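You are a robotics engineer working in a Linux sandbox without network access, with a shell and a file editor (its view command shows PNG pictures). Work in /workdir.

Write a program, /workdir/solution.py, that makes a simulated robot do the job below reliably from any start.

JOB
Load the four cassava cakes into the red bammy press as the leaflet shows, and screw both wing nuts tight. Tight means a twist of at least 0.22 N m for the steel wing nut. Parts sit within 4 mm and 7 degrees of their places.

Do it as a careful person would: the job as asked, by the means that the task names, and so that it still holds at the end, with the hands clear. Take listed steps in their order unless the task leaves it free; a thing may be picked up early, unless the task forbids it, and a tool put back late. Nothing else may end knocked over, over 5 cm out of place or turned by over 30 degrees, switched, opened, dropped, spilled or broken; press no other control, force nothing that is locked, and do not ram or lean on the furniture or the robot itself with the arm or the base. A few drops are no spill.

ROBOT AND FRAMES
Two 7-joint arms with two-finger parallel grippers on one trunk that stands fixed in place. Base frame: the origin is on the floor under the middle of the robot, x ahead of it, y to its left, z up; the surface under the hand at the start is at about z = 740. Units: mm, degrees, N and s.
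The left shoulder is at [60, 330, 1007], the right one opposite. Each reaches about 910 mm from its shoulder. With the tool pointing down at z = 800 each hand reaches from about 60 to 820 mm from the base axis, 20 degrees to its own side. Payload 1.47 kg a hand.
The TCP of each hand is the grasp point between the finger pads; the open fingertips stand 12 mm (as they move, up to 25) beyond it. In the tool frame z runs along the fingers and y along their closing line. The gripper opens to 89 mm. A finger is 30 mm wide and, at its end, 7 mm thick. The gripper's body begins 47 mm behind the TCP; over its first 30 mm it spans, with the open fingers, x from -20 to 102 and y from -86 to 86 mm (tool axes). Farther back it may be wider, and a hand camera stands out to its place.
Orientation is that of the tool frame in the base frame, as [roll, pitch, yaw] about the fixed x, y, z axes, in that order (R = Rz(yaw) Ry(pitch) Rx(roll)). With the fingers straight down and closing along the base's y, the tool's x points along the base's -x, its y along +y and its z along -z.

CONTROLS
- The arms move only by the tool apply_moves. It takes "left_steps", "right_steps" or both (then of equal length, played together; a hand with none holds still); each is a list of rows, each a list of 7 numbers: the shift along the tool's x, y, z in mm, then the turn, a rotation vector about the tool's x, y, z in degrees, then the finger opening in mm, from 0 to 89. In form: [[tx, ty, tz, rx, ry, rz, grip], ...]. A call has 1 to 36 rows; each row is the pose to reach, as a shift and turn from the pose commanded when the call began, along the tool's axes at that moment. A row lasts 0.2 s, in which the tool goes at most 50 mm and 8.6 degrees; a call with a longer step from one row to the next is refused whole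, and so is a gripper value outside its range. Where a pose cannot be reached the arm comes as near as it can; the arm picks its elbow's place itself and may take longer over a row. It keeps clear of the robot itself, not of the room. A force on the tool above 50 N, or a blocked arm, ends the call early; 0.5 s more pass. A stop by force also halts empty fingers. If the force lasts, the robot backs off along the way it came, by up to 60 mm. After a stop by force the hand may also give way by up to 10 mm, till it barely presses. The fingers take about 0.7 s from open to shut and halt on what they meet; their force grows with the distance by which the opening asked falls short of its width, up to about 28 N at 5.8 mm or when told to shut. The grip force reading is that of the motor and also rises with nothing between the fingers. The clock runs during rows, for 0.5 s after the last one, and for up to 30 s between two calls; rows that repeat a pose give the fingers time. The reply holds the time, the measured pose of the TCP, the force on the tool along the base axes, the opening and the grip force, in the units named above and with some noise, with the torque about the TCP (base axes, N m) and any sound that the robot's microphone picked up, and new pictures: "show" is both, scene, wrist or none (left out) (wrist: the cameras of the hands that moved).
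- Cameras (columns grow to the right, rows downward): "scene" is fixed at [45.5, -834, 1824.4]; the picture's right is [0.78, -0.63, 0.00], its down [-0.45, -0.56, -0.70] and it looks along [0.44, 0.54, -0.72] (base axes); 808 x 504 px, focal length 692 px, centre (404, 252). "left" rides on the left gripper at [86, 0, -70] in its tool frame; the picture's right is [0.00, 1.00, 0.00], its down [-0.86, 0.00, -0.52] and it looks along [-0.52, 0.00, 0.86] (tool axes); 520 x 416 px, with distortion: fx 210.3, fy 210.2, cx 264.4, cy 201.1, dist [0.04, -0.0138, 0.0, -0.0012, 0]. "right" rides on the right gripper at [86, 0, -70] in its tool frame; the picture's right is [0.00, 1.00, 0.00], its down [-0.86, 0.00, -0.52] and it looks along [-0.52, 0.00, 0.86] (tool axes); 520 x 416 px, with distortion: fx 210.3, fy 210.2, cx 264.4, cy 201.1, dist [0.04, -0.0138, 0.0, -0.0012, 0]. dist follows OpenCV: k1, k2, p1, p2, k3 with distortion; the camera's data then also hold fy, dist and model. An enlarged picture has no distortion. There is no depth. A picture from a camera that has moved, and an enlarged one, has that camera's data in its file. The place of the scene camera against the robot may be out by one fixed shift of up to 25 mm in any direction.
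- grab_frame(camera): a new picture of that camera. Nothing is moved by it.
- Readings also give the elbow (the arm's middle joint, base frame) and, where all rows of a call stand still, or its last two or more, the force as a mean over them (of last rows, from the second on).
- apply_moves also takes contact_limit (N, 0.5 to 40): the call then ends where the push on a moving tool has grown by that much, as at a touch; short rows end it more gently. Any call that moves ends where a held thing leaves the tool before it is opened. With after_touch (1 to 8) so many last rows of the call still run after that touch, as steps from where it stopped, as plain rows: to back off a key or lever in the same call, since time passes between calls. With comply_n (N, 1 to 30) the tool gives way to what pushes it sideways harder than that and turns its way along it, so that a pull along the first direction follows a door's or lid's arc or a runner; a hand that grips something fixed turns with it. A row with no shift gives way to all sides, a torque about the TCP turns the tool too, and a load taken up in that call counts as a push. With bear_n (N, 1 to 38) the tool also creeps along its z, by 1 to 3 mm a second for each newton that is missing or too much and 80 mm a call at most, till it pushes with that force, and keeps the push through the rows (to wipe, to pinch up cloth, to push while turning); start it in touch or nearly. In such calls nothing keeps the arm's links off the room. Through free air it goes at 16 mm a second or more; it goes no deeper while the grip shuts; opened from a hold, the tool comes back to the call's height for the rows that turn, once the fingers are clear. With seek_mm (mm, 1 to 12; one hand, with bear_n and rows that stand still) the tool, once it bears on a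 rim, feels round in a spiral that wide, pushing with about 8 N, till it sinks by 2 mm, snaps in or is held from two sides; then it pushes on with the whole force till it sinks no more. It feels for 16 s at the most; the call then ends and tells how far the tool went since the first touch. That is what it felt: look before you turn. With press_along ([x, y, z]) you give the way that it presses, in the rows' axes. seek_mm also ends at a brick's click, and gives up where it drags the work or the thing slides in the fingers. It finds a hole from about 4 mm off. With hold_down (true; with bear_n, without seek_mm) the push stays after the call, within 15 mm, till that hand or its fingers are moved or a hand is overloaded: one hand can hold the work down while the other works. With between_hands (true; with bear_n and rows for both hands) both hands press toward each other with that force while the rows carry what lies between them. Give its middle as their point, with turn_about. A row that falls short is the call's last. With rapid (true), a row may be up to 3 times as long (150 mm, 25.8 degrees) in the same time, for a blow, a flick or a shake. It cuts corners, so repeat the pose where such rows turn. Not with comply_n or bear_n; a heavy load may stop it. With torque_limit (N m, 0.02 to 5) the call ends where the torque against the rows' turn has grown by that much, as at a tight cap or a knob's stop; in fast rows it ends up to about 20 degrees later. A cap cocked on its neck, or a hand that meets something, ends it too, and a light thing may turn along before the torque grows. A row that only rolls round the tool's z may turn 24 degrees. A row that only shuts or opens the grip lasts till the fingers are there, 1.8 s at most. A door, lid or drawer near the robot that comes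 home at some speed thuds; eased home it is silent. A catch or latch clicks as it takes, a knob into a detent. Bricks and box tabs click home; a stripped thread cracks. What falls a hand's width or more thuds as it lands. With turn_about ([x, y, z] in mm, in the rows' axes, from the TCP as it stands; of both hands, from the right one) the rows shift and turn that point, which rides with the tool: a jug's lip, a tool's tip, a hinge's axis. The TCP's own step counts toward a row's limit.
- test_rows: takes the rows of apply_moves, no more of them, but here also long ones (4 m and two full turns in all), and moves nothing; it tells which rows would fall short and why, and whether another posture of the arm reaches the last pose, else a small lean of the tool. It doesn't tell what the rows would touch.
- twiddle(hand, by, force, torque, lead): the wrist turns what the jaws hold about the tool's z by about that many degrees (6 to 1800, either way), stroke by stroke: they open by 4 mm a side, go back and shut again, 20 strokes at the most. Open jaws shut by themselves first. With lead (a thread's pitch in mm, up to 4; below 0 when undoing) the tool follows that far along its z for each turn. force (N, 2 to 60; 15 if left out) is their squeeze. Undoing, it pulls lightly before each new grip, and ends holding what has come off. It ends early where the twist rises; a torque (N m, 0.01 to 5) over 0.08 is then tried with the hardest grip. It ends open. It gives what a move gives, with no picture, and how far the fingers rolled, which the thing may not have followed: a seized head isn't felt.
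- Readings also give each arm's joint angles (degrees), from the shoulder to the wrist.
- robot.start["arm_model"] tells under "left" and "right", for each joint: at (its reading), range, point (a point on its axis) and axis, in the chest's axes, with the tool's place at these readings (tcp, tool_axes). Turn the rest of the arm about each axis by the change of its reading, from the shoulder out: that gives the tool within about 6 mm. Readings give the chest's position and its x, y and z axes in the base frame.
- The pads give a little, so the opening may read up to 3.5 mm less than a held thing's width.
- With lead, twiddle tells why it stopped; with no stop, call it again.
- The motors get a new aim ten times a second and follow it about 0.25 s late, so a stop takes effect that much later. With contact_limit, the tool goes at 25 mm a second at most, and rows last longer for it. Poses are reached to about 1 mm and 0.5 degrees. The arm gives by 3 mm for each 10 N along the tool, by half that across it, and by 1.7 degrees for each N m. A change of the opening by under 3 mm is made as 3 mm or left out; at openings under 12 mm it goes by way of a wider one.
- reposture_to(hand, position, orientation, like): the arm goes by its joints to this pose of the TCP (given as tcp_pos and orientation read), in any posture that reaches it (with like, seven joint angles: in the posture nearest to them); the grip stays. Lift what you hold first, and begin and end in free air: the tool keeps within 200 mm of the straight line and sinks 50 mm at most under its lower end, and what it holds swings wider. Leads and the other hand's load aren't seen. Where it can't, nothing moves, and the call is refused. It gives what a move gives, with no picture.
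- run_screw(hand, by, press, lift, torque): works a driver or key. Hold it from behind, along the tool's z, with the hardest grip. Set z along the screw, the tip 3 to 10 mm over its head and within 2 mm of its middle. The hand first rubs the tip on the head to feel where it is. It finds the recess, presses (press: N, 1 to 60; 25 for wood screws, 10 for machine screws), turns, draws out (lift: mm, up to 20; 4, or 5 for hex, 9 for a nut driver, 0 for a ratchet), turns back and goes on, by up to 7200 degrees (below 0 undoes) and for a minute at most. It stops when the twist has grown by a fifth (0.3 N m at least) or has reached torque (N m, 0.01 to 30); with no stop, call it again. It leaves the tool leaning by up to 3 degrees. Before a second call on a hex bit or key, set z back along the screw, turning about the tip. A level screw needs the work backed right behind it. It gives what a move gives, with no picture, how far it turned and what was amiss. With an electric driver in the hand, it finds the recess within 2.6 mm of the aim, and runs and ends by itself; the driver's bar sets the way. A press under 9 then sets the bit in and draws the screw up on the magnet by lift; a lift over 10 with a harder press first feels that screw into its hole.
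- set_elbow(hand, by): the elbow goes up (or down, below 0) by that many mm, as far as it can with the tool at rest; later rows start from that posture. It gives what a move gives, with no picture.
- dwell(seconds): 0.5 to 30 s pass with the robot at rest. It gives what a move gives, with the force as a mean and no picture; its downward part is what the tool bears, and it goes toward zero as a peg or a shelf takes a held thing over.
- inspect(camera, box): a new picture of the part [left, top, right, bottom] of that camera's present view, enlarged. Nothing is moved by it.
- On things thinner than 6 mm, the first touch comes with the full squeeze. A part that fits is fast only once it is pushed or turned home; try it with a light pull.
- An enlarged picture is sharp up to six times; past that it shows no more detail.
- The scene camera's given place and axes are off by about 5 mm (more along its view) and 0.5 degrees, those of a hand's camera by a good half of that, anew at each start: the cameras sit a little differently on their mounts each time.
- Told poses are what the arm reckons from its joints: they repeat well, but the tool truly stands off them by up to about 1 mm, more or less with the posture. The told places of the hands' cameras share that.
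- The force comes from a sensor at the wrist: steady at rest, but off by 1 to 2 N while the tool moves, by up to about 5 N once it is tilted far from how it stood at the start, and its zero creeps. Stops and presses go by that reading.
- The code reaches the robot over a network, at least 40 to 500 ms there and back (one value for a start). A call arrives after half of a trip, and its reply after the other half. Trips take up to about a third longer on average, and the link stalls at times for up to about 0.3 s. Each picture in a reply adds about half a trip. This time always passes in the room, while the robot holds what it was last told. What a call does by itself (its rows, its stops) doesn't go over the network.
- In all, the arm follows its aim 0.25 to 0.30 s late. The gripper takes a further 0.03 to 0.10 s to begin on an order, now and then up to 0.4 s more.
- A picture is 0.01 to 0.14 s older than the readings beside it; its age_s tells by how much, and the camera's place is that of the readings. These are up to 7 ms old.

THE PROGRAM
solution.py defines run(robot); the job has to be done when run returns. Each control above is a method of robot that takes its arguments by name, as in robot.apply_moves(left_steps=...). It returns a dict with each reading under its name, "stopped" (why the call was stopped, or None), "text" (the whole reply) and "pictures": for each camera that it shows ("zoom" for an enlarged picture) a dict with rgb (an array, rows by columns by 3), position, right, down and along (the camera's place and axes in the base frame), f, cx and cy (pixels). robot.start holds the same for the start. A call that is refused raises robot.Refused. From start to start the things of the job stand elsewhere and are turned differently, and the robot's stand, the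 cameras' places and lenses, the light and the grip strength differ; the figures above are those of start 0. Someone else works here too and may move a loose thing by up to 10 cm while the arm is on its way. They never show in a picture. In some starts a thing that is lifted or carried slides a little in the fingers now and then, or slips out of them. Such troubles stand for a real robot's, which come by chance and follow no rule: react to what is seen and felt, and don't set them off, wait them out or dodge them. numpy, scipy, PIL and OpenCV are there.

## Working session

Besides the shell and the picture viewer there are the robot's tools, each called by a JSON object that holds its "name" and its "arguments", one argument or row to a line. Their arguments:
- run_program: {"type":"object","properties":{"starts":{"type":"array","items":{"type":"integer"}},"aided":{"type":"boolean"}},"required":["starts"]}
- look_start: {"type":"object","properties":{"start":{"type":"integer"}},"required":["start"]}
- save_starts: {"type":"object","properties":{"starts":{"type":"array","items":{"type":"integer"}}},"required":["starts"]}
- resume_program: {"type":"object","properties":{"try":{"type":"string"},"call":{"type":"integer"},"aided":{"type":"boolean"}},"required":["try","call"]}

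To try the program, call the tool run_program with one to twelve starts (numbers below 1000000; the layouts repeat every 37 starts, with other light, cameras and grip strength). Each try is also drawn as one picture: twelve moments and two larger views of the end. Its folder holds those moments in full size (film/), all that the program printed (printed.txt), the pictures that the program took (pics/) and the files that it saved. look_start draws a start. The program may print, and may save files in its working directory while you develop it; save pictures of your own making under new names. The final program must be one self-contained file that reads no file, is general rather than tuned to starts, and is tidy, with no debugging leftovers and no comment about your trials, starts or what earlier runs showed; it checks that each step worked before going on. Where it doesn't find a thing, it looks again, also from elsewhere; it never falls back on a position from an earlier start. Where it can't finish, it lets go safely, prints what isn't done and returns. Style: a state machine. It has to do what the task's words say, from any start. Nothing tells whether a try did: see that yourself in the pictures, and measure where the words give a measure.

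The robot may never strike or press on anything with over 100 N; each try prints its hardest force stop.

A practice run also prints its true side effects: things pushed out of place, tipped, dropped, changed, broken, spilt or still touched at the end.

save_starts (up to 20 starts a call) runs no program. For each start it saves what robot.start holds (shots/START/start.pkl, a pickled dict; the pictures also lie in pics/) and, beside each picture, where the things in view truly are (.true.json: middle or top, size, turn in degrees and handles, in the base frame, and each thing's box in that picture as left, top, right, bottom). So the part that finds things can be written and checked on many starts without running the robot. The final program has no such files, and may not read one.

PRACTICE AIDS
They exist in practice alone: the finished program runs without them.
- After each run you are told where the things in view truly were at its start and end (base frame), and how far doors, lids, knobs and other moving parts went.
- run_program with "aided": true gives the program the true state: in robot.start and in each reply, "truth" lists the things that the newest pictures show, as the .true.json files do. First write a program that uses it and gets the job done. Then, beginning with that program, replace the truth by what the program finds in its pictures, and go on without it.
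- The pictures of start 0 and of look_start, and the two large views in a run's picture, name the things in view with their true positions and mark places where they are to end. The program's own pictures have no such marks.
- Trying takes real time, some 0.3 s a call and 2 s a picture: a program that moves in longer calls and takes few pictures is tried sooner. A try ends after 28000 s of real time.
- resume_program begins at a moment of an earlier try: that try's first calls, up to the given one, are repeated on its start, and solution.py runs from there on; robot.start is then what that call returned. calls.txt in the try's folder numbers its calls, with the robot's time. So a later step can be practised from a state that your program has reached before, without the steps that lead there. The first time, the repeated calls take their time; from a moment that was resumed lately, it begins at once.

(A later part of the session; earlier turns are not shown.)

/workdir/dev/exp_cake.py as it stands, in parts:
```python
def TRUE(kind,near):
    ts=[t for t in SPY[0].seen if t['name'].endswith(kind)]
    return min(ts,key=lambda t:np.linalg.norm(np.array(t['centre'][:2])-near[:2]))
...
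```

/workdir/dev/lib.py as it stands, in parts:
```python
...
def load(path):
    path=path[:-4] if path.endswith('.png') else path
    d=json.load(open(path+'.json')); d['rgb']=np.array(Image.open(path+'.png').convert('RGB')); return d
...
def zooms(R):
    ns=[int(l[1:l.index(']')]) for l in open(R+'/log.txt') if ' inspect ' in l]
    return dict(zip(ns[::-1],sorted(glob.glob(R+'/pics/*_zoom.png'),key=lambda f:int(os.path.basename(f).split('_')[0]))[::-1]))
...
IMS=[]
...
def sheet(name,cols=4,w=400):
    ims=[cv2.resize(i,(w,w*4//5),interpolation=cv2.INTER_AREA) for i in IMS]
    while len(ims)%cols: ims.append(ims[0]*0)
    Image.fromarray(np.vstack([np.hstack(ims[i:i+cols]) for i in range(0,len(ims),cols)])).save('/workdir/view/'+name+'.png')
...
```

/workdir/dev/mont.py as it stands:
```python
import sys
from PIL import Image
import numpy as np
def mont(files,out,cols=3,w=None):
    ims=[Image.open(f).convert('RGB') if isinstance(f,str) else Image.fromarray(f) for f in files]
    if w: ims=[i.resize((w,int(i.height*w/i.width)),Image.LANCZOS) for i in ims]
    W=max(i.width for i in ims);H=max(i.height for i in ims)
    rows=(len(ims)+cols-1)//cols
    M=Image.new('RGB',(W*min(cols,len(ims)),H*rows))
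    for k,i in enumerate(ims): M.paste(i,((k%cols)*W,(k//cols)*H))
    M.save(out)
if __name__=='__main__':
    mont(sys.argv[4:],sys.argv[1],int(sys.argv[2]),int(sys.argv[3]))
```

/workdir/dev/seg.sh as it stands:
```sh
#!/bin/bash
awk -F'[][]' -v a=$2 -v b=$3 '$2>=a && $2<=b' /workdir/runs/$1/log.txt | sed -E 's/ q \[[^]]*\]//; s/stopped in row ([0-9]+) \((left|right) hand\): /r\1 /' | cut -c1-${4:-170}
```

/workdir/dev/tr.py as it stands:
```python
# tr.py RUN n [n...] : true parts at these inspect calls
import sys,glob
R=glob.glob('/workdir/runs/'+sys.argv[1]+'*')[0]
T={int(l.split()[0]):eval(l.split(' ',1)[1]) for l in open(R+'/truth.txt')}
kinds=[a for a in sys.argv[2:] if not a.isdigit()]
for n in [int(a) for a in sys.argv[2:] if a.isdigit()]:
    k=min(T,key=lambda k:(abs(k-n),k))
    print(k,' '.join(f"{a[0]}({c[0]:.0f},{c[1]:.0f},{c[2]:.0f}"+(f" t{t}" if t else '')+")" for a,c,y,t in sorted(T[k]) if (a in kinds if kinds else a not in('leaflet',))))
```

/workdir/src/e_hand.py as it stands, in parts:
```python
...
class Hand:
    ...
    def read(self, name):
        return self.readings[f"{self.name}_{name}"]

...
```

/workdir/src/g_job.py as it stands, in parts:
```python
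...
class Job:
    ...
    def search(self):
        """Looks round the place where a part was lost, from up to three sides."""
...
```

```bash
cd /workdir
grep -h "DROP [BD]" runs/030*/log.txt | awk '$(NF-4)!="771.0"' | cut -c1-120; n=$(grep -n "move bar" runs/028_start125/log.txt | head -1 | sed -E 's/.*\[([0-9]+)\].*/\1/;' ); grep -E "move bar|move nut" runs/028_start125/log.txt | cut -c1-100; awk '/move bar/{f=1} /move nut/{f=0} f' runs/028_start125/log.txt | sed -E 's/ q \[[^]]*\]//' | cut -c1-170;  awk '/move nut/{f=1} f' runs/028_start125/log.txt | grep -E "# (nut|turned|lowered|in slot|sought|target|TROUBLE)" | cut -c1-120
```

```text
[108] # DROP D (37.7, 2.6) from [ 1.  0. 15.] 0 first 776.0 18 then 776.0 16
[451] # DROP B (37.8, 1.4) from [ 0.  1. 22.] 0 first 777.0 17 then 777.0 17
[227] # move bar right 0 21 [ 437.83 -228.54  749.  ] 0 tilt 0 0
[245] # move nut right None 65 [ 494.87 -470.92  749.09] 96 tilt 5 58
[258] # move nut right 1 0 [ 449.12 -423.34  751.4 ] 0 tilt 0 0
[270] # move nut left None 149 [766.6  101.15 749.02] 89 tilt 10 61
[283] # move nut right 0 16 [604.08  95.06 751.4 ] 0 tilt 0 0
[287] # move nut left None 154 [615.82 107.94 748.23] 123 tilt 30 58
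[300] # move nut right 0 24 [595.41  84.96 751.4 ] 0 tilt 0 0
[227] # move bar right 0 21 [ 437.83 -228.54  749.  ] 0 tilt 0 0
[227] == fetch real 513
[228] r apply 3  t486 [596.2, -113.5, 896.1] [179.5, 4.6, -29.7] F [-0.3, -0.1, -0.6] op 30.0 30.4 0.0 
[229] r apply 21  t492 [591.8, -141.9, 898.2] [-179.9, 0.1, 90.0] F [-0.2, -0.3, -0.6] op 89.0 88.8 0.1 
[230] r inspect [177, 13, 347, 149]
[230] # stud 1.0 20 [0.82 0.38 0.  ]
[231] r inspect [217, 310, 307, 382]
[231] # stud 0.91 70 [ 0.37  1.65 -0.  ]
[232] r apply 7  t495 [466.6, -165.2, 836.6] [-180.0, -0.1, 65.4] F [-0.5, -0.2, -0.5] op 48.0 48.4 0.1 
[233] r inspect [42, 64, 482, 416]
[233] # pick shift [0.82 1.68 0.  ] [ 0. -0. -0.] gap 12.0
[234] r apply 3  t497 [468.2, -162.7, 808.7] [-180.0, 0.0, 65.5] F [-0.5, -0.2, -0.5] op 48.0 48.4 0.2 
[235] r apply 11 {'contact_limit': 6} t500 [467.2, -162.9, 767.1] [-180.0, 0.0, 65.5] F [-0.5, 0.0, -0.3] op 48.0 48.4 0.1 
[236] r apply 3  t502 [467.4, -162.9, 767.4] [180.0, 0.0, 65.2] F [-0.7, 0.1, 0.0] op 25.0 34.1 22.3 
[236] == carry real 526
[237] r apply 12  t505 [591.6, -142.6, 901.9] [179.9, -0.1, 90.0] F [-0.4, -0.4, -2.0] op 25.0 34.1 23.0 
[237] == set_in real 530
[238] r inspect [47, 0, 477, 344]
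[238] # held 0.81 86 [-1.63  0.33  1.6 ] lean 0.6
[239] r apply 5  t508 [592.1, -139.4, 881.4] [180.0, 0.6, 89.9] F [-0.1, -0.5, -2.0] op 25.0 34.1 23.1 
[240] r apply 23 {'contact_limit': 4} t513 [592.6, -138.8, 849.5] [180.0, 0.7, 90.3] F [-0.5, -0.3, 0.6] op 25.0 34.1 22.8 
[240] # lowered: off [ 0.48  0.59 -0.83] lift 0.0
[241] r apply 13  t516 [592.1, -138.7, 848.3] [-179.9, 0.8, 90.3] F [-1.1, -0.6, 2.0] op 25.0 34.1 22.7 
[242] r apply 1 {'contact_limit': 4} t517 [592.2, -138.7, 848.7] [-179.9, 0.7, 90.2] F [-0.1, -0.5, 0.4] op 25.0 34.1 22.5 stopped in row 1 (right hand): the force on the
[242] # wiggled: off [ 0.08  0.69 -1.63]
[242] == release real 547
[243] r apply 1  t518 [592.5, -138.9, 847.7] [-179.8, 0.5, 90.3] F [0.0, -0.2, -0.5] op 42.0 41.6 0.0 
[244] r apply 9  t521 [592.3, -139.0, 907.5] [-179.8, 0.5, 90.3] F [-0.2, -0.4, -0.6] op 42.0 41.6 0.1 
[244] == check real 551
[245] r inspect [7, 8, 517, 416]
[245] # in slot bar 0 0.76 188 [ 0.12  1.47 -2.53] lean 0.3
[245] == choose real 552
[265] # target 0.93 28 [-0.22  0.27  0.1 ]
[267] # lowered: off [ 0.83 -0.48  0.16] lift 0.0
[270] # in slot nut 1 0.9 135 [-0.19  0.11  0.3 ] lean 0.2
[310] # target 0.94 32 [-0.12  0.32  0.03]
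[312] # lowered: off [ 0.23 -0.52  0.83] lift 0.0
[315] # in slot nut 0 0.88 155 [ 0.14 -1.27  0.78] lean 7.1
[318] # nut 0 0.72 144 [ 593.11 -366.4   849.41] 90 lean 3.3
[382] # turned 2571 of 2566 False
[384] # nut 0 0.92 139 [ 592.7  -364.23  838.58] 63 lean 0.5
[386] # nut 1 0.89 140 [592.2  -58.41 848.93] 50 lean 1.8
[427] # turned 1722 of 2427 True
[429] # nut 1 0.9 139 [592.35 -58.33 844.81] 140 lean 0.2
[432] # nut 1 0.88 155 [592.42 -58.37 844.42] 140 lean 0.7
[437] # turned 128 of 2028 True
[439] # nut 1 0.92 137 [591.97 -58.28 843.85] 35 lean 0.6
[441] # nut 0 0.86 148 [ 592.64 -364.36  838.83] 64 lean 0.6
[446] # turned 24 of 815 True
[448] # nut 0 0.91 138 [ 592.42 -364.34  838.59] 64 lean 0.7
[450] # nut 1 0.86 147 [592.65 -58.46 844.62] 35 lean 0.4
[455] # turned 27 of 2085 True
[457] # nut 1 0.92 138 [591.93 -58.55 843.85] 31 lean 0.9
[459] # nut 0 0.88 147 [ 592.81 -364.24  839.04] 64 lean 0.7
[464] # turned 26 of 876 True
[466] # nut 0 0.92 137 [ 592.26 -364.74  838.17] 62 lean 0.7
[468] # in slot bar 0 0.9 211 [ 0.15  1.59 -0.3 ] lean 0.2
```

```bash
cd /workdir; for r in runs/027* runs/028*; do python - $r <<'E'
import sys,re
R=sys.argv[1]; L=open(R+'/log.txt').read().splitlines()
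T={int(l.split()[0]):eval(l.split(' ',1)[1]) for l in open(R+'/truth.txt')}
k=None; out=[]
for l in L:
    m=re.search(r'# move (\w+) (\w+)',l)
    if m: k=m[1]; h=m[2]; ml=l
    if k=='bar' and re.search('# (lowered|wiggled|sought)',l): out.append(l.split('# ')[1].replace(': off','').replace('lift 0.0',''))
    if k=='bar' and '# in slot bar' in l:
        n=int(l[1:l.index(']')]); out.append(h[0]+ml.split('tilt')[1]+' fit '+l.split('bar 0')[1]+' TRUE '+str([(c,t) for a,c,y,t in T[n] if a=='bar'])); break
end=T[max(T)]
print(R[5:],' '.join(out),'END',[c[2] for a,c,y,t in end if a in('nut','bar')])
E
done
```

```text
027_start112 lowered [-0.26  0.6  -1.32]  wiggled [ 0.24  0.1  -2.02] r 0 0 fit  0.77 188 [ 0.51 -0.13 -1.69] lean 0.5 TRUE [([664.0, -141.0, 831.0], 0)] END [831.0, 852.0, 851.0]
027_start74 lowered [ 0.43 -0.55 -0.39]  wiggled [ 0.13 -0.45 -1.69] r 0 0 fit  0.78 188 [ 0.47 -0.84 -1.47] lean 0.3 TRUE [([593.0, -71.0, 831.0], 0)] END [831.0, 852.0, 851.0]
027_start78 lowered [ 0.07  0.61 -1.61]  wiggled [-0.33  0.21 -1.91] r 0 0 fit  0.77 188 [-0.18 -0.8  -2.09] lean 0.4 TRUE [([628.0, -177.0, 831.0], 0)] END [831.0, 852.0, 851.0]
027_start79 lowered [ 0.23  0.81 -0.91]  wiggled [ 0.03 -0.09 -1.81] r 0 0 fit  0.71 182 [ 0.58 -0.52 -2.11] lean 0.4 TRUE [([664.0, -142.0, 831.0], 0)] END [832.0, 854.0, 851.0]
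027_start81 lowered [-0.18 -0.05 -1.52]  wiggled [-0.18  0.05 -2.22] r 0 0 fit  0.74 188 [-0.56 -0.67 -1.81] lean 0.4 TRUE [([592.0, -212.0, 831.0], 0)] END [831.0, 852.0, 851.0]
027_start82 lowered [ 0.37  0.12 -1.66]  wiggled [-0.03  0.22 -2.06] r 0 0 fit  0.78 188 [ 0.58  1.07 -2.11] lean 0.4 TRUE [([664.0, -141.0, 831.0], 0)] END [831.0, 852.0, 851.0]
027_start83 lowered [0.88 0.5  2.26]  wiggled [ 0.68 -0.5  -1.14] r 0 0 fit  0.75 188 [ 0.67 -0.12 -2.19] lean 0.2 TRUE [([629.0, -106.0, 831.0], 0)] END [831.0, 851.0, 851.0]
027_start84 lowered [ 0.3  -0.73 -1.65]  wiggled [-0.2  -0.43 -1.95] r 0 0 fit  0.73 188 [-0.61 -1.28 -1.8 ] lean 0.0 TRUE [([663.0, -213.0, 831.0], 0)] END [831.0, 851.0, 853.0]
027_start85 r 0 0 fit  0.15 239 [ 5.52 -1.39  0.78] lean 0.2 TRUE [([423.0, -123.0, 749.0], 0)] END [831.0, 851.0, 851.0]
027_start86 lowered [-0.17  0.14 -0.89]  wiggled [-0.37  0.44 -1.59] r 0 0 fit  0.7 188 [-0.03 -0.36 -2.  ] lean 0.1 TRUE [([593.0, -212.0, 831.0], 0)] END [831.0, 851.0, 851.0]
027_start89 lowered [ 0.78  0.18 -0.71]  wiggled [ 0.78 -0.22 -1.71] r 0 0 fit  0.68 188 [ 0.29 -0.28 -2.32] lean 0.1 TRUE [([593.0, -283.0, 831.0], 0)] END [831.0, 851.0, 852.0]
027_start93 lowered [-0.62 -0.32 -1.35]  wiggled [-0.22  0.38 -1.85] r 0 0 fit  0.74 188 [ 0.37  0.41 -2.79] lean 0.5 TRUE [([628.0, -105.0, 831.0], 0)] END [831.0, 851.0, 851.0]
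028_start113  END [749.0, 749.0, 751.0]
028_start114 lowered [-0.01 -0.4   1.13]  wiggled [-0.01  0.3  -1.47] r 0 0 fit  0.77 178 [-0.13  0.17 -0.41] lean 0.0 TRUE [([593.0, -71.0, 831.0], 0)] END [831.0, 851.0, 851.0]
028_start117 lowered [ 0.18 -0.21 -0.54]  wiggled [-0.12 -0.01 -1.64] r 0 0 fit  0.72 188 [ 0.17 -0.9  -1.84] lean 0.2 TRUE [([593.0, -213.0, 831.0], 0)] END [831.0, 851.0, 851.0]
028_start124  END [749.0, 749.0, 751.0]
028_start125 lowered [ 0.48  0.59 -0.83]  wiggled [ 0.08  0.69 -1.63] r 0 0 fit  0.76 188 [ 0.12  1.47 -2.53] lean 0.3 TRUE [([593.0, -211.0, 831.0], 0)] END [833.0, 851.0, 856.0]
028_start127 lowered [-0.18 -0.61 -1.13]  wiggled [ 0.02  0.09 -1.83] r 0 0 fit  0.76 188 [ 0.05  0.33 -2.28] lean 0.4 TRUE [([664.0, -141.0, 831.0], 0)] END [831.0, 851.0, 851.0]
028_start128 lowered [ 0.5  -0.24 -1.25]  wiggled [ 0.1   0.66 -1.75] r 0 0 fit  0.73 188 [ 0.63  0.23 -1.75] lean 0.0 TRUE [([594.0, -141.0, 831.0], 0)] END [831.0, 851.0, 851.0]
028_start129  END [749.0, 749.0, 751.0]
028_start152 lowered [ 0.01  0.23 -0.95]  wiggled [ 0.11  0.33 -1.85] r 0 0 fit  0.78 188 [-0.29 -0.15 -1.94] lean 0.3 TRUE [([628.0, -177.0, 831.0], 0)] END [831.0, 851.0, 851.0]
028_start159 lowered [ 0.27  0.8  -2.11]  wiggled [ 0.37  0.3  -2.31] r 0 0 fit  0.65 188 [ 0.29 -0.3  -1.94] lean 0.3 TRUE [([593.0, -141.0, 831.0], 0)] END [831.0, 851.0, 852.0]
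028_start79 lowered [-0.27  0.02  2.28]  wiggled [-0.97 -0.08  2.28] r 0 0 fit  0.68 188 [-0.88  0.63 -0.59] lean 0.2 TRUE [([663.0, -140.0, 834.0], 0)] END [831.0, 851.0, 851.0]
028_start89 lowered [ 0.59 -0.27 -0.79]  wiggled [ 0.49  0.23 -1.19] r 0 0 fit  0.7 188 [ 0.8   0.65 -2.1 ] lean 0.2 TRUE [([594.0, -283.0, 831.0], 0)] END [831.0, 851.0, 852.0]
```

```bash
cd /workdir; grep -h "TROUBLE" runs/027*/log.txt runs/028*/log.txt | sed -E 's/^\[[0-9]+\] //' | cut -c1-90 | sort | uniq -c; dev/seg.sh 028_start125 46 56 200; dev/seg.sh 028_start79 62 70 200; tail -22 runs/029_start129/log.txt | head -9 | cut -c1-200; for r in runs/027* runs/028*; do grep -E "# (nut|turned)" $r/log.txt | head -6 | awk '{ if ($3=="turned") printf "(%s %s) ", $4, $7; else {gsub(/[][]/," "); printf "%s ", $9} } END {print ""}'; done
```

```text
      1 # TROUBLE stopped in row 10 (left hand): the held thing left the tool; the commanded pose 
      1 # TROUBLE stopped in row 11 (left hand): the held thing left the tool; the commanded pose 
      1 # TROUBLE stopped in row 14 (right hand): the held thing left the tool; the commanded pose
      1 # TROUBLE stopped in row 15 (left hand): the held thing left the tool; the commanded pose 
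      1 # TROUBLE stopped in row 16 (left hand): the held thing left the tool; the commanded pose 
      1 # TROUBLE stopped in row 2 (right hand): the held thing left the tool; the commanded pose 
      1 # TROUBLE stopped in row 21 (right hand): the held thing left the tool; the commanded pose
      1 # TROUBLE stopped in row 4 (right hand): the held thing left the tool; the commanded pose 
      1 # TROUBLE stopped in row 5 (left hand): the held thing left the tool; the commanded pose i
      1 # TROUBLE stopped in row 5 (right hand): the held thing left the tool; the commanded pose 
      1 # TROUBLE stopped in row 6 (left hand): the held thing left the tool; the commanded pose i
      2 # TROUBLE stopped in row 6 (right hand): the held thing left the tool; the commanded pose 
      5 # TROUBLE the cake does not go in
      2 # TROUBLE the cake has left the fingers
      1 # TROUBLE the fingers missed the bar
      2 # TROUBLE the fingers missed the cake
      2 # TROUBLE the fingers missed the nut
      1 # TROUBLE the fingers missed the ring
      1 # TROUBLE the left arm fell 5 mm and 1 degrees short
      1 # TROUBLE the right arm fell 6 mm and 1 degrees short
[46] l apply 2  t113 [592.2, -112.8, 804.4] [-179.9, 4.8, 110.3] F [-0.3, 0.2, -0.5] op 42.0 50.8 27.2 
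[47] l apply 2  t114 [591.9, -111.1, 803.5] [-179.7, 5.3, 110.3] F [-0.2, -0.2, -0.4] op 42.0 50.8 27.7 
[48] l apply 2  t115 [591.9, -111.2, 803.5] [-179.7, 5.3, 110.3] F [-0.3, -0.2, -0.3] op 42.0 50.8 27.3 
[49] l apply 8 {'contact_limit': 4} t117 [592.9, -111.9, 800.2] [-179.7, 5.2, 110.3] F [-0.2, 0.5, -0.4] op 42.0 50.8 26.9 r5 the force on the tool changed by as much as was asked; the commanded pose 
[49] # lowered: off [ 0.63 -0.15  6.61] lift 0.0
[50] l apply 2 {'bear_n': 4.5, 'seek_mm': 4} t134 [591.4, -110.4, 793.7] [-179.7, 5.9, 112.3] F [2.4, -6.3, 3.2] op 42.0 50.8 27.0 
[50]     {'stopped': None, 'clock': 134.5, 'the left tool went since the first touch': [-1.5, 1.6, -0.1]} T [-0.1, -0.15, 0.06]
[50] # sought: off [-0.87  1.35  0.11]
[50] == release real 203
[51] l apply 1  t136 [591.5, -110.2, 793.6] [-179.7, 5.9, 112.4] F [-0.4, 0.0, 0.4] op 59.0 59.5 0.1 
[52] l apply 9  t139 [590.6, -107.0, 849.6] [-179.4, 5.2, 112.4] F [-0.1, 0.3, 0.1] op 59.0 59.5 0.1 
[52] # TROUBLE the left arm fell 5 mm and 1 degrees short
[52] == recover real 205
[53] l apply 1  t140 [590.6, -107.1, 849.5] [-179.4, 5.2, 112.4] F [-0.1, 0.3, 0.1] op 71.5 71.6 0.0 
[54] l apply 8  t142 [590.3, -107.1, 919.6] [-179.5, 5.2, 112.4] F [-0.4, 0.1, 0.2] op 71.5 71.6 0.0 
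[54] == search real 207
[55] l apply 5  t144 [588.2, -94.1, 923.4] [179.9, 10.0, 100.5] F [-0.4, 0.3, 0.3] op 89.0 88.8 0.1 
[56] l inspect [116, 46, 406, 278]
[56] # in slot ring 0 0.26 145 [-0.62 -3.34  0.39] lean 0.3
[56] # in slot ring 1 0.19 192 [ 0.51 -0.08  0.41] lean 0.4
[56] # in slot ring 2 0.21 203 [-0.22  0.49  0.09] lean 0.3
[56] # in slot ring 3 0.89 208 [-0.4   0.81  0.83] lean 0.3
[56] # missing []
[56] == choose real 209
[56] # move ring right 2 13 [400.88  26.93 758.  ] 0 tilt 0 0
[56] == fetch real 210
[62] l apply 1  t152 [662.4, -104.1, 794.5] [179.8, 19.9, 110.0] F [0.3, -1.2, -0.7] op 59.0 58.8 0.1 
[63] l apply 9  t154 [662.3, -103.9, 855.4] [179.8, 19.9, 110.0] F [0.1, -1.4, -0.6] op 59.0 58.8 0.0 
[63] == check real 197
[64] l inspect [174, 109, 344, 245]
[64] # in slot ring 2 0.88 201 [1.01 0.29 0.1 ] lean 0.1
[64] == choose real 198
[64] # move ring right 0 17 [457.01 229.96 758.  ] 0 tilt 0 0
[64] == fetch real 198
[65] l apply 36  t163 [634.2, 483.7, 1020.9] [179.8, 7.3, 12.1] F [0.1, -0.1, -0.7] op 59.0 58.8 0.1 
[66] l apply 13  t167 [560.4, 579.9, 1057.8] [179.8, 0.3, -63.3] F [0.3, -0.2, -0.5] op 59.0 58.8 0.0 
[67] r apply 31  t174 [451.1, 229.4, 843.2] [-179.7, -0.4, 140.1] F [-0.3, -0.5, 0.1] op 65.0 64.8 0.1 
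[67] # TROUBLE the right arm fell 6 mm and 1 degrees short
[67] == recover real 209
[68] r apply 1  t175 [451.4, 229.1, 843.4] [-179.7, -0.5, 140.1] F [-0.3, -0.4, -0.1] op 77.0 76.9 0.0 
[69] r apply 8  t178 [451.4, 229.7, 913.1] [-179.7, -0.5, 140.1] F [-0.3, -0.3, -0.8] op 77.0 76.9 0.0 
[69] == choose real 211
[69] # move ring right 0 17 [457.01 229.96 758.  ] 0 tilt 0 0
[69] == fetch real 211
[70] r apply 7  t180 [457.3, 228.6, 843.1] [179.9, 0.1, 110.1] F [-0.1, -0.4, -0.3] op 65.0 64.8 0.0 
[29] r inspect [113, 42, 413, 282]
[29] # calibrated right True [ 0.45 -1.41 -6.    0.04  0.16 -0.06] [ 593.48 -212.58  740.  ]
[30] r apply 15  t60 [560.6, -580.1, 1058.4] [180.0, -0.2, 63.6] F [0.1, 0.3, 0.1] op 89.0 88.9 0.0 q [-21, 17, -7, 81, 2, 82, -92] 
[31] l apply 29  t67 [569.4, -182.6, 878.3] [-180.0, 19.7, -173.4] F [0.2, 1.3, 0.0] op 89.0 88.9 0.2 q [38, 50, 20, 63, -36, 62, -108] 
[32] l inspect [117, 46, 407, 278]
[33] l apply 17  t71 [589.5, -142.2, 873.2] [-179.9, -10.0, -83.7] F [-0.2, -0.4, 0.5] op 89.0 88.9 0.1 q [31, 50, 15, 62, -5, 62, -41] 
[34] l inspect [112, 43, 412, 283]
[35] l apply 9  t74 [566.3, -153.4, 872.7] [-180.0, -10.0, -43.9] F [-0.1, 0.2, 0.1] op 89.0 88.9 0.1 q [40, 44, 5, 72, -4, 54, 2] 
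[36] l inspect [112, 42, 412, 282]
846.52 (1740 False) 840.09 845.92 (1568 False) 840.38 
846.54 (1744 False) 841.22 846.78 (1810 False) 839.2 
846.43 (1713 False) 841.18 846.02 (1594 False) 840.25 
845.8 (1532 False) 841.53 846.18 (1630 False) 840.69 
846.49 (1731 False) 839.3 846.99 (1876 False) 840.49 
845.32 (1394 False) 841.54 846.58 (1756 False) 840.04 
845.67 (1493 False) 840.17 846.54 (1744 False) 840.46 
846.25 (1662 False) 840.19 846.35 (1691 False) 840.35 
847.17 (1926 False) 840.92 846.05 (1603 False) 840.35 
845.38 (1410 False) 841.52 846.93 (1858 False) 841.62 
846.98 (1872 False) 840.05 846.54 (1747 False) 840.95 
845.01 (1305 False) 839.99 846.07 (1611 False) 841.27 

846.57 (1752 False) 840.75 846. (1589 False) 840.74 
846.64 (1774 False) 840.18 845.54 (1458 False) 841.33 

849.41 (2571 False) 838.58 848.93 (1722 True) 844.81 
846.25 (1661 False) 840.6 845.99 (1586 False) 841.79 
845.92 (1565 False) 841.64 846.78 (1812 False) 840.3 

845.94 (1573 False) 840.81 846.46 (1723 False) 841.4 
846.87 (1839 False) 840.8 846.11 (1620 False) 840.49 
846.17 (1182 True) 842.55 845.76 (1048 True) 842.29 
846.9 (1835 False) 839.06 845.89 (1557 False) 841.98 
```

```bash
cd /workdir; dev/seg.sh 028_start124 218 246 180; python dev/tr.py 028_start124 221 228 231 238 246 cake; python - <<'E'
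import sys; sys.path.insert(0,'dev')
from lib import *
R='runs/028_start124'; Z=zooms(R)
for n in [k for k in sorted(Z) if 218<k<240][:4]:
    print(n); IMS.append(np.array(Image.open(f'{R}/dbg/{n:03d}.jpg')))
sheet('x',4,450)
E
```

```text
[218] r inspect [117, 45, 407, 277]
[218] # target 0.75 183 [0.6  0.13 0.82]
[218] # in slot cake 0 0.41 58 [-1.48  1.48  1.24] lean 0.8
[218] # target 0.86 132 [0.65 0.04 0.12]
[218] # in slot cake 2 0.4 25 [-0.17  2.23  0.32] lean 0.1
[218] # missing ['cake']
[218] == choose real 523
[218] # move cake right 2 22 [ 793.81 -526.01  755.  ] 0 tilt 20 20
[218] == fetch real 523
[219] r apply 24  t447 [781.0, -477.2, 860.6] [-179.9, 17.4, -155.3] F [-0.5, -0.3, 0.6] op 56.0 56.0 0.0 
[220] r apply 5  t448 [793.4, -526.4, 850.5] [179.9, 20.0, 179.9] F [-0.4, 0.0, -0.4] op 56.0 56.0 0.1 
[221] r inspect [107, 33, 417, 281]
[221] # pick shift [0.53 0.9  0.  ] [ 0. -0. -0.] gap 9.5
[222] r apply 3  t450 [793.2, -524.8, 823.4] [179.9, 20.0, 179.9] F [-0.3, -0.1, -0.3] op 56.0 56.0 0.0 
[223] r apply 11 {'contact_limit': 6} t453 [794.3, -525.8, 780.7] [-179.4, 19.9, -179.8] F [-0.2, 0.0, -0.2] op 56.0 56.0 0.1 
[224] r apply 3  t454 [794.3, -525.7, 780.7] [-179.4, 19.9, -179.8] F [-0.2, 0.1, -0.3] op 45.0 44.8 0.0 
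[225] r apply 3  t456 [794.3, -525.7, 780.8] [-179.4, 19.9, -179.8] F [-0.1, 0.1, -0.2] op 41.0 41.2 0.7 
[226] r apply 3  t457 [794.4, -525.7, 781.2] [-179.4, 19.9, -179.8] F [0.0, 0.1, 0.6] op 37.0 37.7 3.7 
[226] == carry real 536
[227] r apply 20  t462 [662.0, -109.8, 859.9] [179.9, 20.2, -140.2] F [-0.3, 0.3, -0.7] op 37.0 37.7 3.6 
[227] == set_in real 541
[228] r inspect [147, 122, 377, 306]
[228] # held 0.93 104 [-1.11  0.1   0.71] lean 1.3
[228] # new goal (None, array([601.78, 156.39, 777.91]), 22)
[228] == carry real 542
[229] r apply 14  t466 [601.4, 155.8, 828.5] [179.8, 22.2, -120.2] F [0.2, 0.3, -0.5] op 37.0 37.7 3.3 
[229] == set_down real 546
[230] r inspect [147, 122, 377, 306]
[230] # held 0.98 104 [-1.16  0.73  1.32] lean 2.8
[230] == let_go real 547
[231] r apply 20 {'contact_limit': 3} t470 [601.7, 156.4, 775.9] [179.8, 22.2, -120.2] F [-0.4, 0.1, -0.7] op 37.0 37.7 3.1 r20 the force on the tool changed by as much as was aske
[231] == release real 552
[232] r apply 1  t472 [601.4, 155.5, 776.2] [179.8, 22.2, -120.2] F [-0.3, 0.3, -0.5] op 50.0 50.0 0.1 
[233] r apply 9  t474 [601.4, 155.7, 836.9] [179.8, 22.2, -120.2] F [-0.3, 0.2, -0.5] op 50.0 50.4 0.1 
[233] == check real 555
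[234] r inspect [102, 34, 422, 290]
[234] == search real 556
[235] r apply 22  t480 [569.1, 156.5, 891.6] [179.6, -10.0, 2.3] F [-0.2, -0.1, -0.3] op 89.0 88.8 0.0 
[236] r inspect [116, 46, 406, 278]
[236] # target 0.0 0 [0. 0. 0.]
[236] # in slot cake 0 0.0 0 [0. 0. 0.] lean 0.0
[236] # target 0.0 0 [0. 0. 0.]
[236] # in slot cake 2 0.0 0 [0. 0. 0.] lean 0.0
[236] # missing ['cake']
[237] r apply 18  t484 [592.8, 90.2, 981.1] [179.9, 10.2, -98.3] F [-0.1, -0.4, -0.7] op 89.0 88.8 0.0 
[238] r inspect [107, 38, 417, 286]
[238] # target 0.0 0 [0. 0. 0.]
[238] # in slot cake 0 0.0 0 [0. 0. 0.] lean 0.0
[238] # target 0.0 0 [0. 0. 0.]
[238] # in slot cake 2 0.0 0 [0. 0. 0.] lean 0.0
[238] # propped cake 744.0 0.0 45 [837.23 134.42 756.12] 57 gap -6.6
[238] # propped cake 763.0 0.0 85 [801.17 120.77 793.22] 46 gap 27.6
[238] # missing ['cake']
[239] r apply 26  t492 [586.0, 126.9, 895.9] [179.8, -8.3, 50.3] F [-0.6, 0.0, -0.3] op 89.0 88.8 0.0 
[240] r apply 3  t494 [587.0, 128.9, 892.6] [179.9, -10.1, 62.0] F [-0.2, -0.2, -0.3] op 89.0 88.8 0.0 
[241] r inspect [117, 47, 407, 279]
[241] # target 0.0 0 [0. 0. 0.]
[241] # in slot cake 0 0.0 0 [0. 0. 0.] lean 0.0
[241] # target 0.0 0 [0. 0. 0.]
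[241] # in slot cake 2 0.0 0 [0. 0. 0.] lean 0.0
[241] # missing ['cake']
[241] == choose real 572
[241] # move cake right 2 17 [601.7  157.14 751.  ] 0 tilt 10 10
[241] == fetch real 573
[242] r apply 4  t496 [599.3, 154.4, 845.5] [-180.0, -10.0, 50.0] F [-0.2, 0.0, -0.2] op 56.0 56.0 0.0 
[243] r inspect [132, 100, 392, 308]
[243] # pick shift [-0.17 -0.24  0.  ] [ 0. -0.  0.] gap 12.0
[244] r apply 3  t498 [599.7, 154.9, 817.6] [-179.9, -10.0, 50.0] F [-0.1, 0.1, -0.3] op 56.0 56.0 0.1 
[245] r apply 11 {'contact_limit': 6} t501 [599.5, 153.9, 775.0] [-180.0, -10.0, 50.0] F [-0.2, 0.0, -0.1] op 56.0 56.0 0.0 
[246] r apply 3  t502 [599.5, 153.9, 774.9] [-180.0, -10.0, 50.0] F [-0.2, -0.1, -0.3] op 45.0 44.8 0.0 
221 c(664,-241,780 t37) c(664,-174,771) c(664,-44,771) c(795,-525,755)
228 c(663,-109,834 t1) c(664,-241,780 t37) c(664,-174,771) c(664,-44,771)
230 c(602,158,802 t2) c(664,-241,780 t37) c(664,-174,771) c(664,-44,771)
238 c(602,157,751) c(664,-241,780 t37) c(664,-174,771) c(664,-44,771)
243 c(602,157,751) c(664,-241,780 t37) c(664,-174,771) c(664,-44,771)
221
228
230
234Traceback (most recent call last):
  File "<stdin>", line 5, in <module>
    fp = builtins.open(filename, "rb")
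FileNotFoundError: [Errno 2] No such file or directory: 'runs/028_start124/dbg/234.jpg'
```

View /workdir/view/x.png

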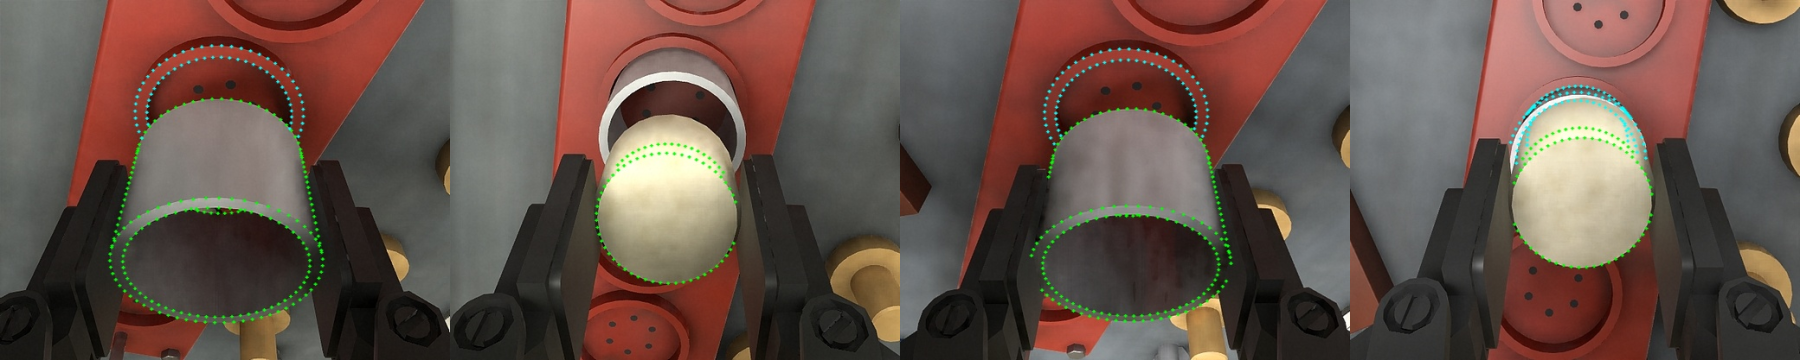

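```bash
cd /workdir; sed -n 1,108p src/d_world.py; python - <<'E'
import sys; sys.path.insert(0,'dev')
from lib import *
R='runs/028_start124'; Z=zooms(R)
for n in (221,228,230,234):
    IMS.append(load(Z[n])['rgb'])
sheet('x',4,450)
E
```

```text
# ---------------------------------------------------------------- what stands on the table

COUNT = {"ring": 4, "cake": 4, "plunger": 4, "bar": 1, "nut": 2}
# In the press: the height of a part's foot, and of the rim that it has to pass.
FOOT = {"ring": PLATE_TOP, "cake": PLATE_TOP, "plunger": 782.0, "bar": 822.0, "nut": 846.6}
RIM = {"ring": RIM_TOP, "cake": 796.0, "plunger": 796.0, "bar": STUD_TOP, "nut": STUD_TOP}
# How a part can lie when it has fallen over: the lean of its axis, and its roll about that axis.
FALLEN = {"ring": ((90, 0),), "cake": ((90, 0),), "plunger": ((90, 0), (111, 0)),
          "nut": ((90, 0), (90, 19), (90, -19), (122, 0))}
GOOD_FIT, FAIR_FIT = 0.55, 0.48

Patch = namedtuple("Patch", "at size area pixels")

CELL = 3.0
MAP = np.stack(np.meshgrid(np.arange(150, 1080, CELL), np.arange(-990, 690, CELL), 0.0, indexing="ij"), -1)[:, :, 0]


def top_view(views, test, z):
    """A map of the level z: the share of views whose colour there passes the test (NaN: unseen)."""
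    votes, seen = np.zeros(MAP.shape[:2]), np.zeros(MAP.shape[:2])
    for view in views:
        pixels = view.project(MAP + z * UP)
        inside = view.contains(pixels)
        votes += inside * test(*np.moveaxis(view.sample(view.field("colour"), pixels), -1, 0))
        seen += inside
    return np.where(seen > 0, votes / np.maximum(seen, 1), np.nan)


def best_rectangle(image, half_length, half_width, angles, allowed=True):
    """The pose of the rectangle that best fits a patch of a map, its middle where allowed, and how well it does."""
    image = np.nan_to_num(image, nan=0.3).astype(np.float32)
    reach = int((np.hypot(half_length, half_width) + 20) / CELL)
    line = np.arange(-reach, reach + 1) * CELL
    grid = np.stack(np.meshgrid(line, line, 0.0, indexing="ij"), -1)[:, :, 0]

    def match(angle):
        outside = (np.abs(grid @ about_z(angle))[..., :2] - (half_length, half_width)).max(-1)
        inner = np.clip(0.5 - outside / CELL, 0, 1) * (outside > -20)
        band = np.clip(0.5 + outside / CELL, 0, 1) * (outside < 14)
        scores = cv2.filter2D(image, -1, (inner / inner.sum() - band / band.sum()).astype(np.float32)) * allowed
        return scores.max(), angle, np.unravel_index(scores.argmax(), scores.shape)

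    rough = max(match(angle) for angle in angles)[1]
    score, angle, cell = max(match(angle) for angle in rough + np.arange(-2.5, 2.6, 0.5))
    return Pose(MAP[cell] + TABLE * UP, about_z(angle)), score


def drain_holes(view, press):
    """The drain holes that a picture shows: their places on the press and their pixels."""
    red, scale = cv2.GaussianBlur(view.rgb[..., 0], (0, 0), 0.6), view.scale(press.p)
    darkness = (1 - red / (cv2.medianBlur(red, 2 * int(5 * scale) + 1) + 1.0)).astype(np.float32)
    spots = np.minimum(cv2.GaussianBlur(darkness, (0, 0), 0.6 * scale), 0.25)
    shifts, places, pixels = disc(13, 0.6), [], []
    for seat in SEATS:
        holes = toward(np.arange(0.0, 360, 60)) * DRAIN_RADIUS + (seat, 0, PLATE_TOP - TABLE)
        shift = shifts[view.sample(spots, view.project(press(holes) + shifts[:, None])).sum(1).argmax()]
        found = []
        for hole in holes:
            pixel, reach = view.project(press(hole) + shift), int(3.6 * view.scale(press(hole))) + 1
            if view.contains(pixel, reach + 1):
                u, v = pixel.round().astype(int) - reach
                patch = darkness[v:v + 2 * reach + 1, u:u + 2 * reach + 1]
                weights = np.clip(patch / max(patch.max(), 1e-3) - 0.35, 0, 0.4)
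                if patch.max() > 0.2 and weights.sum() - weights[1:-1, 1:-1].sum() < 0.1:
                    found.append((hole, np.tensordot(np.indices(patch.shape)[::-1], weights, 2) / weights.sum() + (u, v)))
        if len(found) >= 4:
            places += [hole for hole, _ in found]
            pixels += [pixel for _, pixel in found]
    return np.array(places), np.array(pixels)


def looks_like(view, kind, pose):
    """Whether the picture has the colour of this kind of part where it would be, or the bar's holes."""
    covered = view.cover(SHAPES[kind].solids, pose)
    if not covered.any():
        return False
    if kind == "bar":
        return view.fit(SHAPES["bar end"], pose, (1, 1, 0.01, 0.01, 0.01, 0.01)).quality > 0.4
    if kind == "cake" and np.median(view.field("colour")[covered]) < 0.95:
        return False
    red, _, blue = np.median(view.field("soft")[covered], axis=0) + 4
    low, high = {"plunger": (1.35, 9), "cake": (0.85, 1.6), "nut": (0.6, 1.45)}.get(kind, (0, 99))
    return low < red / blue < high


def foreign(view, bed, scale):
    """Mask of what lies on the red press or the brown bar and is not of its colour."""
    red, green, blue = np.moveaxis(np.log(view.field("colour")), -1, 0)
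    kernel = np.ones((int(5 * scale) + 1,) * 2, np.uint8)
    bed = cv2.erode(bed.astype(np.uint8), kernel) > 0
    if not bed.any():
        return bed
    pale = red - green < 0.35 * np.median((red - green)[bed])
    yellow = green - blue > np.median((green - blue)[bed]) + 0.25
    return cv2.morphologyEx((bed & (pale | yellow)).astype(np.uint8), cv2.MORPH_OPEN, kernel[::2, ::2]) > 0


def without_lines(view, mask):
    """The mask of edges without the long straight ones, such as those of shadows."""
    blur = 12 * np.clip(view.scale(view.lift(view.limits / 2, TABLE)), 1, 4)
    weights = np.dstack([unit(view.field("grain")) * mask[..., None], mask]).astype(np.float32)
    weights = cv2.GaussianBlur(weights, (0, 0), blur)
    return mask & (flat_norm(weights) < 0.8 * weights[..., 2])


def stood_up(pose, rest=0.0):
    """The pose turned about its foot, the shortest way, until only this rest of a lean is left."""
    return pose.turned(turn(unit(np.cross(pose.axis, UP)) * (pose.lean - rest)), pose.p)
```

View /workdir/view/x.png

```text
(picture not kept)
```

```bash
cd /workdir; sed -n 262,409p src/d_world.py
```

```text
    def rest_poses(self, kind, at, fallen, turns=None):
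        shape, floor = SHAPES[kind], self.floor(at)
        if fallen:
            turns = turns or range(0, 180 if kind in ("ring", "cake") else 360, 15)
            return [shape.resting(about_z(a) @ turn([lean, 0, 0]) @ about_z(roll), at, floor)
                    for lean, roll in FALLEN[kind] for a in turns]
        return [shape.resting(about_z(a), at, floor) for a in (range(0, 180, 6) if kind == "nut" else [0])]

    def recognise(self, view, kind, poses, radius, freedom=None, without=None):
        """The best fit of a loose part near these poses; its quality is 0 if the colour is wrong."""
        shape = SHAPES[kind]
        if freedom is None and poses[0].lean > 25:
            freedom = (20, 20, 0.5, 4, 4, 20)
        elif freedom is None:
            freedom = ON_THE_FLAT if kind in ("nut", "bar") else SLIDING
        fit = view.locate(shape, poses, radius, freedom, self.screens(poses[0].p, without))
        seen = fit.count > (0.4 if without else 0.6) * len(shape.outline(fit.pose, view.eye)[0])
        return fit if seen and looks_like(view, kind, fit.pose) else fit._replace(quality=0.0)

    def clutter(self, view):
        """Mask of what a picture shows besides the known things."""
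        mask = view.field("edge") > max(6.0, 2.6 * view.field("floor"))
        beds = [(SHAPES["press"], self.press)] + [(part.shape, part.pose) for part in self.parts if part.kind == "bar"]
        for shape, pose in beds:
            mask &= ~view.cover(shape.solids, pose, 3.5)
            if self.missing():
                mask |= foreign(view, view.cover(shape.solids[:1], pose), view.scale(pose.p))
        mask &= ~view.cover(SHAPES["press"].solids[5:], self.press, 3.5)
        for shape, pose in view.screens + self.bodies():
            if all(shape is not bed for bed, _ in beds):
                mask &= ~view.cover(shape.solids[1:] if shape is SHAPES["tray"] else shape.solids, pose, 3.5)
        return mask

    def refit(self, view, part):
        """The fit of a known part in this view, also if it has rolled, tipped or settled since."""
        poses = [part.pose]
        if not part.upright and not part.propped:
            poses += self.rest_poses(part.kind, part.middle, True, [heading(part.pose.axis) + 90])
        fit = self.recognise(view, part.kind, poses, 10, FREELY if part.propped else None, part)
        for fallen in (False, True) if part.propped or (part.kind == "nut" and fit.quality < 0.7) else ():
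            flat = self.recognise(view, part.kind, self.rest_poses(part.kind, part.middle, fallen), 10, None, part)
            if flat.quality > max(FAIR_FIT, fit.quality - 0.15 * part.propped):
                fit, part.propped = flat, False
        return fit

    def observe(self, view):
        """Brings the loose parts up to date: those that are there, gone or new in this view."""
        doubted = []
        for part in self.loose():
            inside = view.contains(view.project(part.pose(part.shape.corners)))
            if (inside.mean() < 0.45 and not view.contains(view.project(part.middle))
                    or view.scale(part.middle) < 0.6 or angle_between(view.eye - part.middle, UP) > 72):
                continue
            fit = self.refit(view, part)
            if fit.quality > (FAIR_FIT if part.propped or part.kind == "nut" else GOOD_FIT):
                part.last_view = view
                sharpness = view.scale(part.middle) * fit.quality * np.sqrt(fit.count)
                if sharpness > 0.7 * part.sharpness or fit.pose.gap(part.pose)[0] > 2:
                    part.pose, part.sharpness = fit.pose, sharpness
            elif part.kind != "bar" and inside.all() and fit.count > 0.75 * len(part.shape.outline(fit.pose, view.eye)[0]):
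                doubted.append(part)
        self.parts = [part for part in self.parts if part not in doubted]
        self.find_small_things(view)
        clutter = self.clutter(view)
        self.parts += [part for part in doubted
                       if clutter[view.cover(part.shape.solids, part.pose, 1)].mean() > 0.12]

    def patches(self, view):
        """The unexplained patches of a picture, the largest first."""
        mask = without_lines(view, self.clutter(view)).astype(np.uint8)
        count, labels = cv2.connectedComponents(cv2.dilate(mask, np.ones((7, 7), np.uint8)))
        found = []
        for label in range(1, count):
            pixels = np.nonzero((labels == label) & (mask > 0))
            spots = view.lift(np.c_[pixels[::-1]], TABLE + 18)
            at = (spots.min(0) + spots.max(0)) / 2
            patch = Patch(at, flat_norm(spots - at).max(), len(spots) / view.scale(at) ** 2, pixels)
            if 7 < patch.size < 110 and patch.area > 30 and self.on_table(at):
                found.append(patch)
        return sorted(found, key=lambda patch: -patch.area)

    def find_small_things(self, view, lost=None):
        """Tries the outlines of the small parts on each patch; of a lost kind, in any pose."""
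        tried = []
        while len(tried) < (4 if lost else 30) and lost in (None, *self.missing()):
            fresh = [patch for patch in self.patches(view) if all(flat_distance(patch.at, old) > 3 for old in tried)]
            if not fresh:
                return
            tried.append(fresh[0].at)
            part = self.identify_lost(view, lost, fresh[0]) if lost else self.identify(view, fresh[0])
            if part:
                part.last_view = view
                self.parts.append(part)

    def flat_fit(self, view, patch, kind, fallen):
        """The fit of a part that rests on the table or the tray at this patch; of quality 0 if it cannot be."""
        shape, radius = SHAPES[kind], max(12, patch.size - 8) if kind == "nut" else max(22, patch.size)
        fit = self.recognise(view, kind, self.rest_poses(kind, patch.at, fallen), radius)
        middle = fit.pose(shape.middle)
        possible = self.distance(middle[None], 12)[0] > 4 and self.on_table(middle)
        if kind == "nut":
            # Its small outline also fits a piece of a larger thing, so it has to explain the patch.
            possible = (possible and view.contains(view.project(fit.pose(shape.corners))).all()
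                        and view.cover(shape.solids, fit.pose, 4)[patch.pixels].mean() > 0.8)
        return fit._replace(quality=fit.quality * possible)

    def identify(self, view, patch):
        """The part that rests flat at this patch, if there is one."""
        rounds = [([("ring", False), ("cake", False), ("plunger", False)], 0.78),
                  ([("nut", False), ("nut", True)], GOOD_FIT),
                  ([(kind, True) for kind in ("ring", "cake", "plunger") if kind in self.missing()], 0.7)]
        fits = []
        for trials, needed in rounds:
            fits += [(kind, self.flat_fit(view, patch, kind, fallen)) for kind, fallen in trials]
            good = [(kind, fit) for kind, fit in fits if fit.quality > needed]
            if good:
                kind, fit = max(good, key=lambda pair: pair[1].quality ** 4 * pair[1].count)
                return Part(kind, fit.pose, view.scale(patch.at) * fit.quality * np.sqrt(fit.count))
        return None

    def identify_lost(self, view, kind, patch):
        """A lost part at this patch: one that shows only faintly, lies on top of something or leans on it."""
        flat = max((self.flat_fit(view, patch, kind, fallen) for fallen in (False, True)), key=lambda fit: fit.quality)
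        if flat.quality > FAIR_FIT:
            return Part(kind, flat.pose)
        shape, fits = SHAPES[kind], []
        leans = np.arange(0, 91 if kind in ("ring", "cake") else 181, 22.5)
        axes = [about_z(a) @ turn([lean, 0, 0]) @ about_z(spin) for lean in leans
                for a in (range(0, 360, 30) if lean % 180 else [0])
                for spin in ([0] if kind != "nut" else (0, 60, 120) if lean % 180 else range(0, 180, 20))]
        for level in (TABLE + 4, PLATE_TOP + 3, RIM["cake"], FOOT["bar"] + 18):
            middle = view.lift(view.project(patch.at), level + shape.middle[2] + 2)
            if level < PLATE_TOP or self.distance(middle[None], 60)[0] < shape.size + 12:
                poses = [Pose(middle - R @ shape.middle, R) for R in axes]
                fit = self.recognise(view, kind, poses, max(16, patch.size - 10), FREELY)
                corners = fit.pose(shape.corners)
                gap = min(corners[:, 2].min() - TABLE, self.distance(corners, 30).min())
                note("propped", kind, level, round(fit.quality, 2), fit.count, fit.pose(shape.middle), round(fit.pose.lean), "gap", round(gap, 1))  #dev
                if fit.quality > FAIR_FIT and -5 < gap < 10:
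                    fits.append(fit)
        if not fits:
            return None
        pose = max(fits, key=lambda fit: fit.quality).pose
        if kind in ("ring", "cake") and pose.lean > 90:
            pose = pose.turned(turn(180 * pose.R[:, 0]), pose(shape.middle))
        return Part(kind, pose, propped=True)
```

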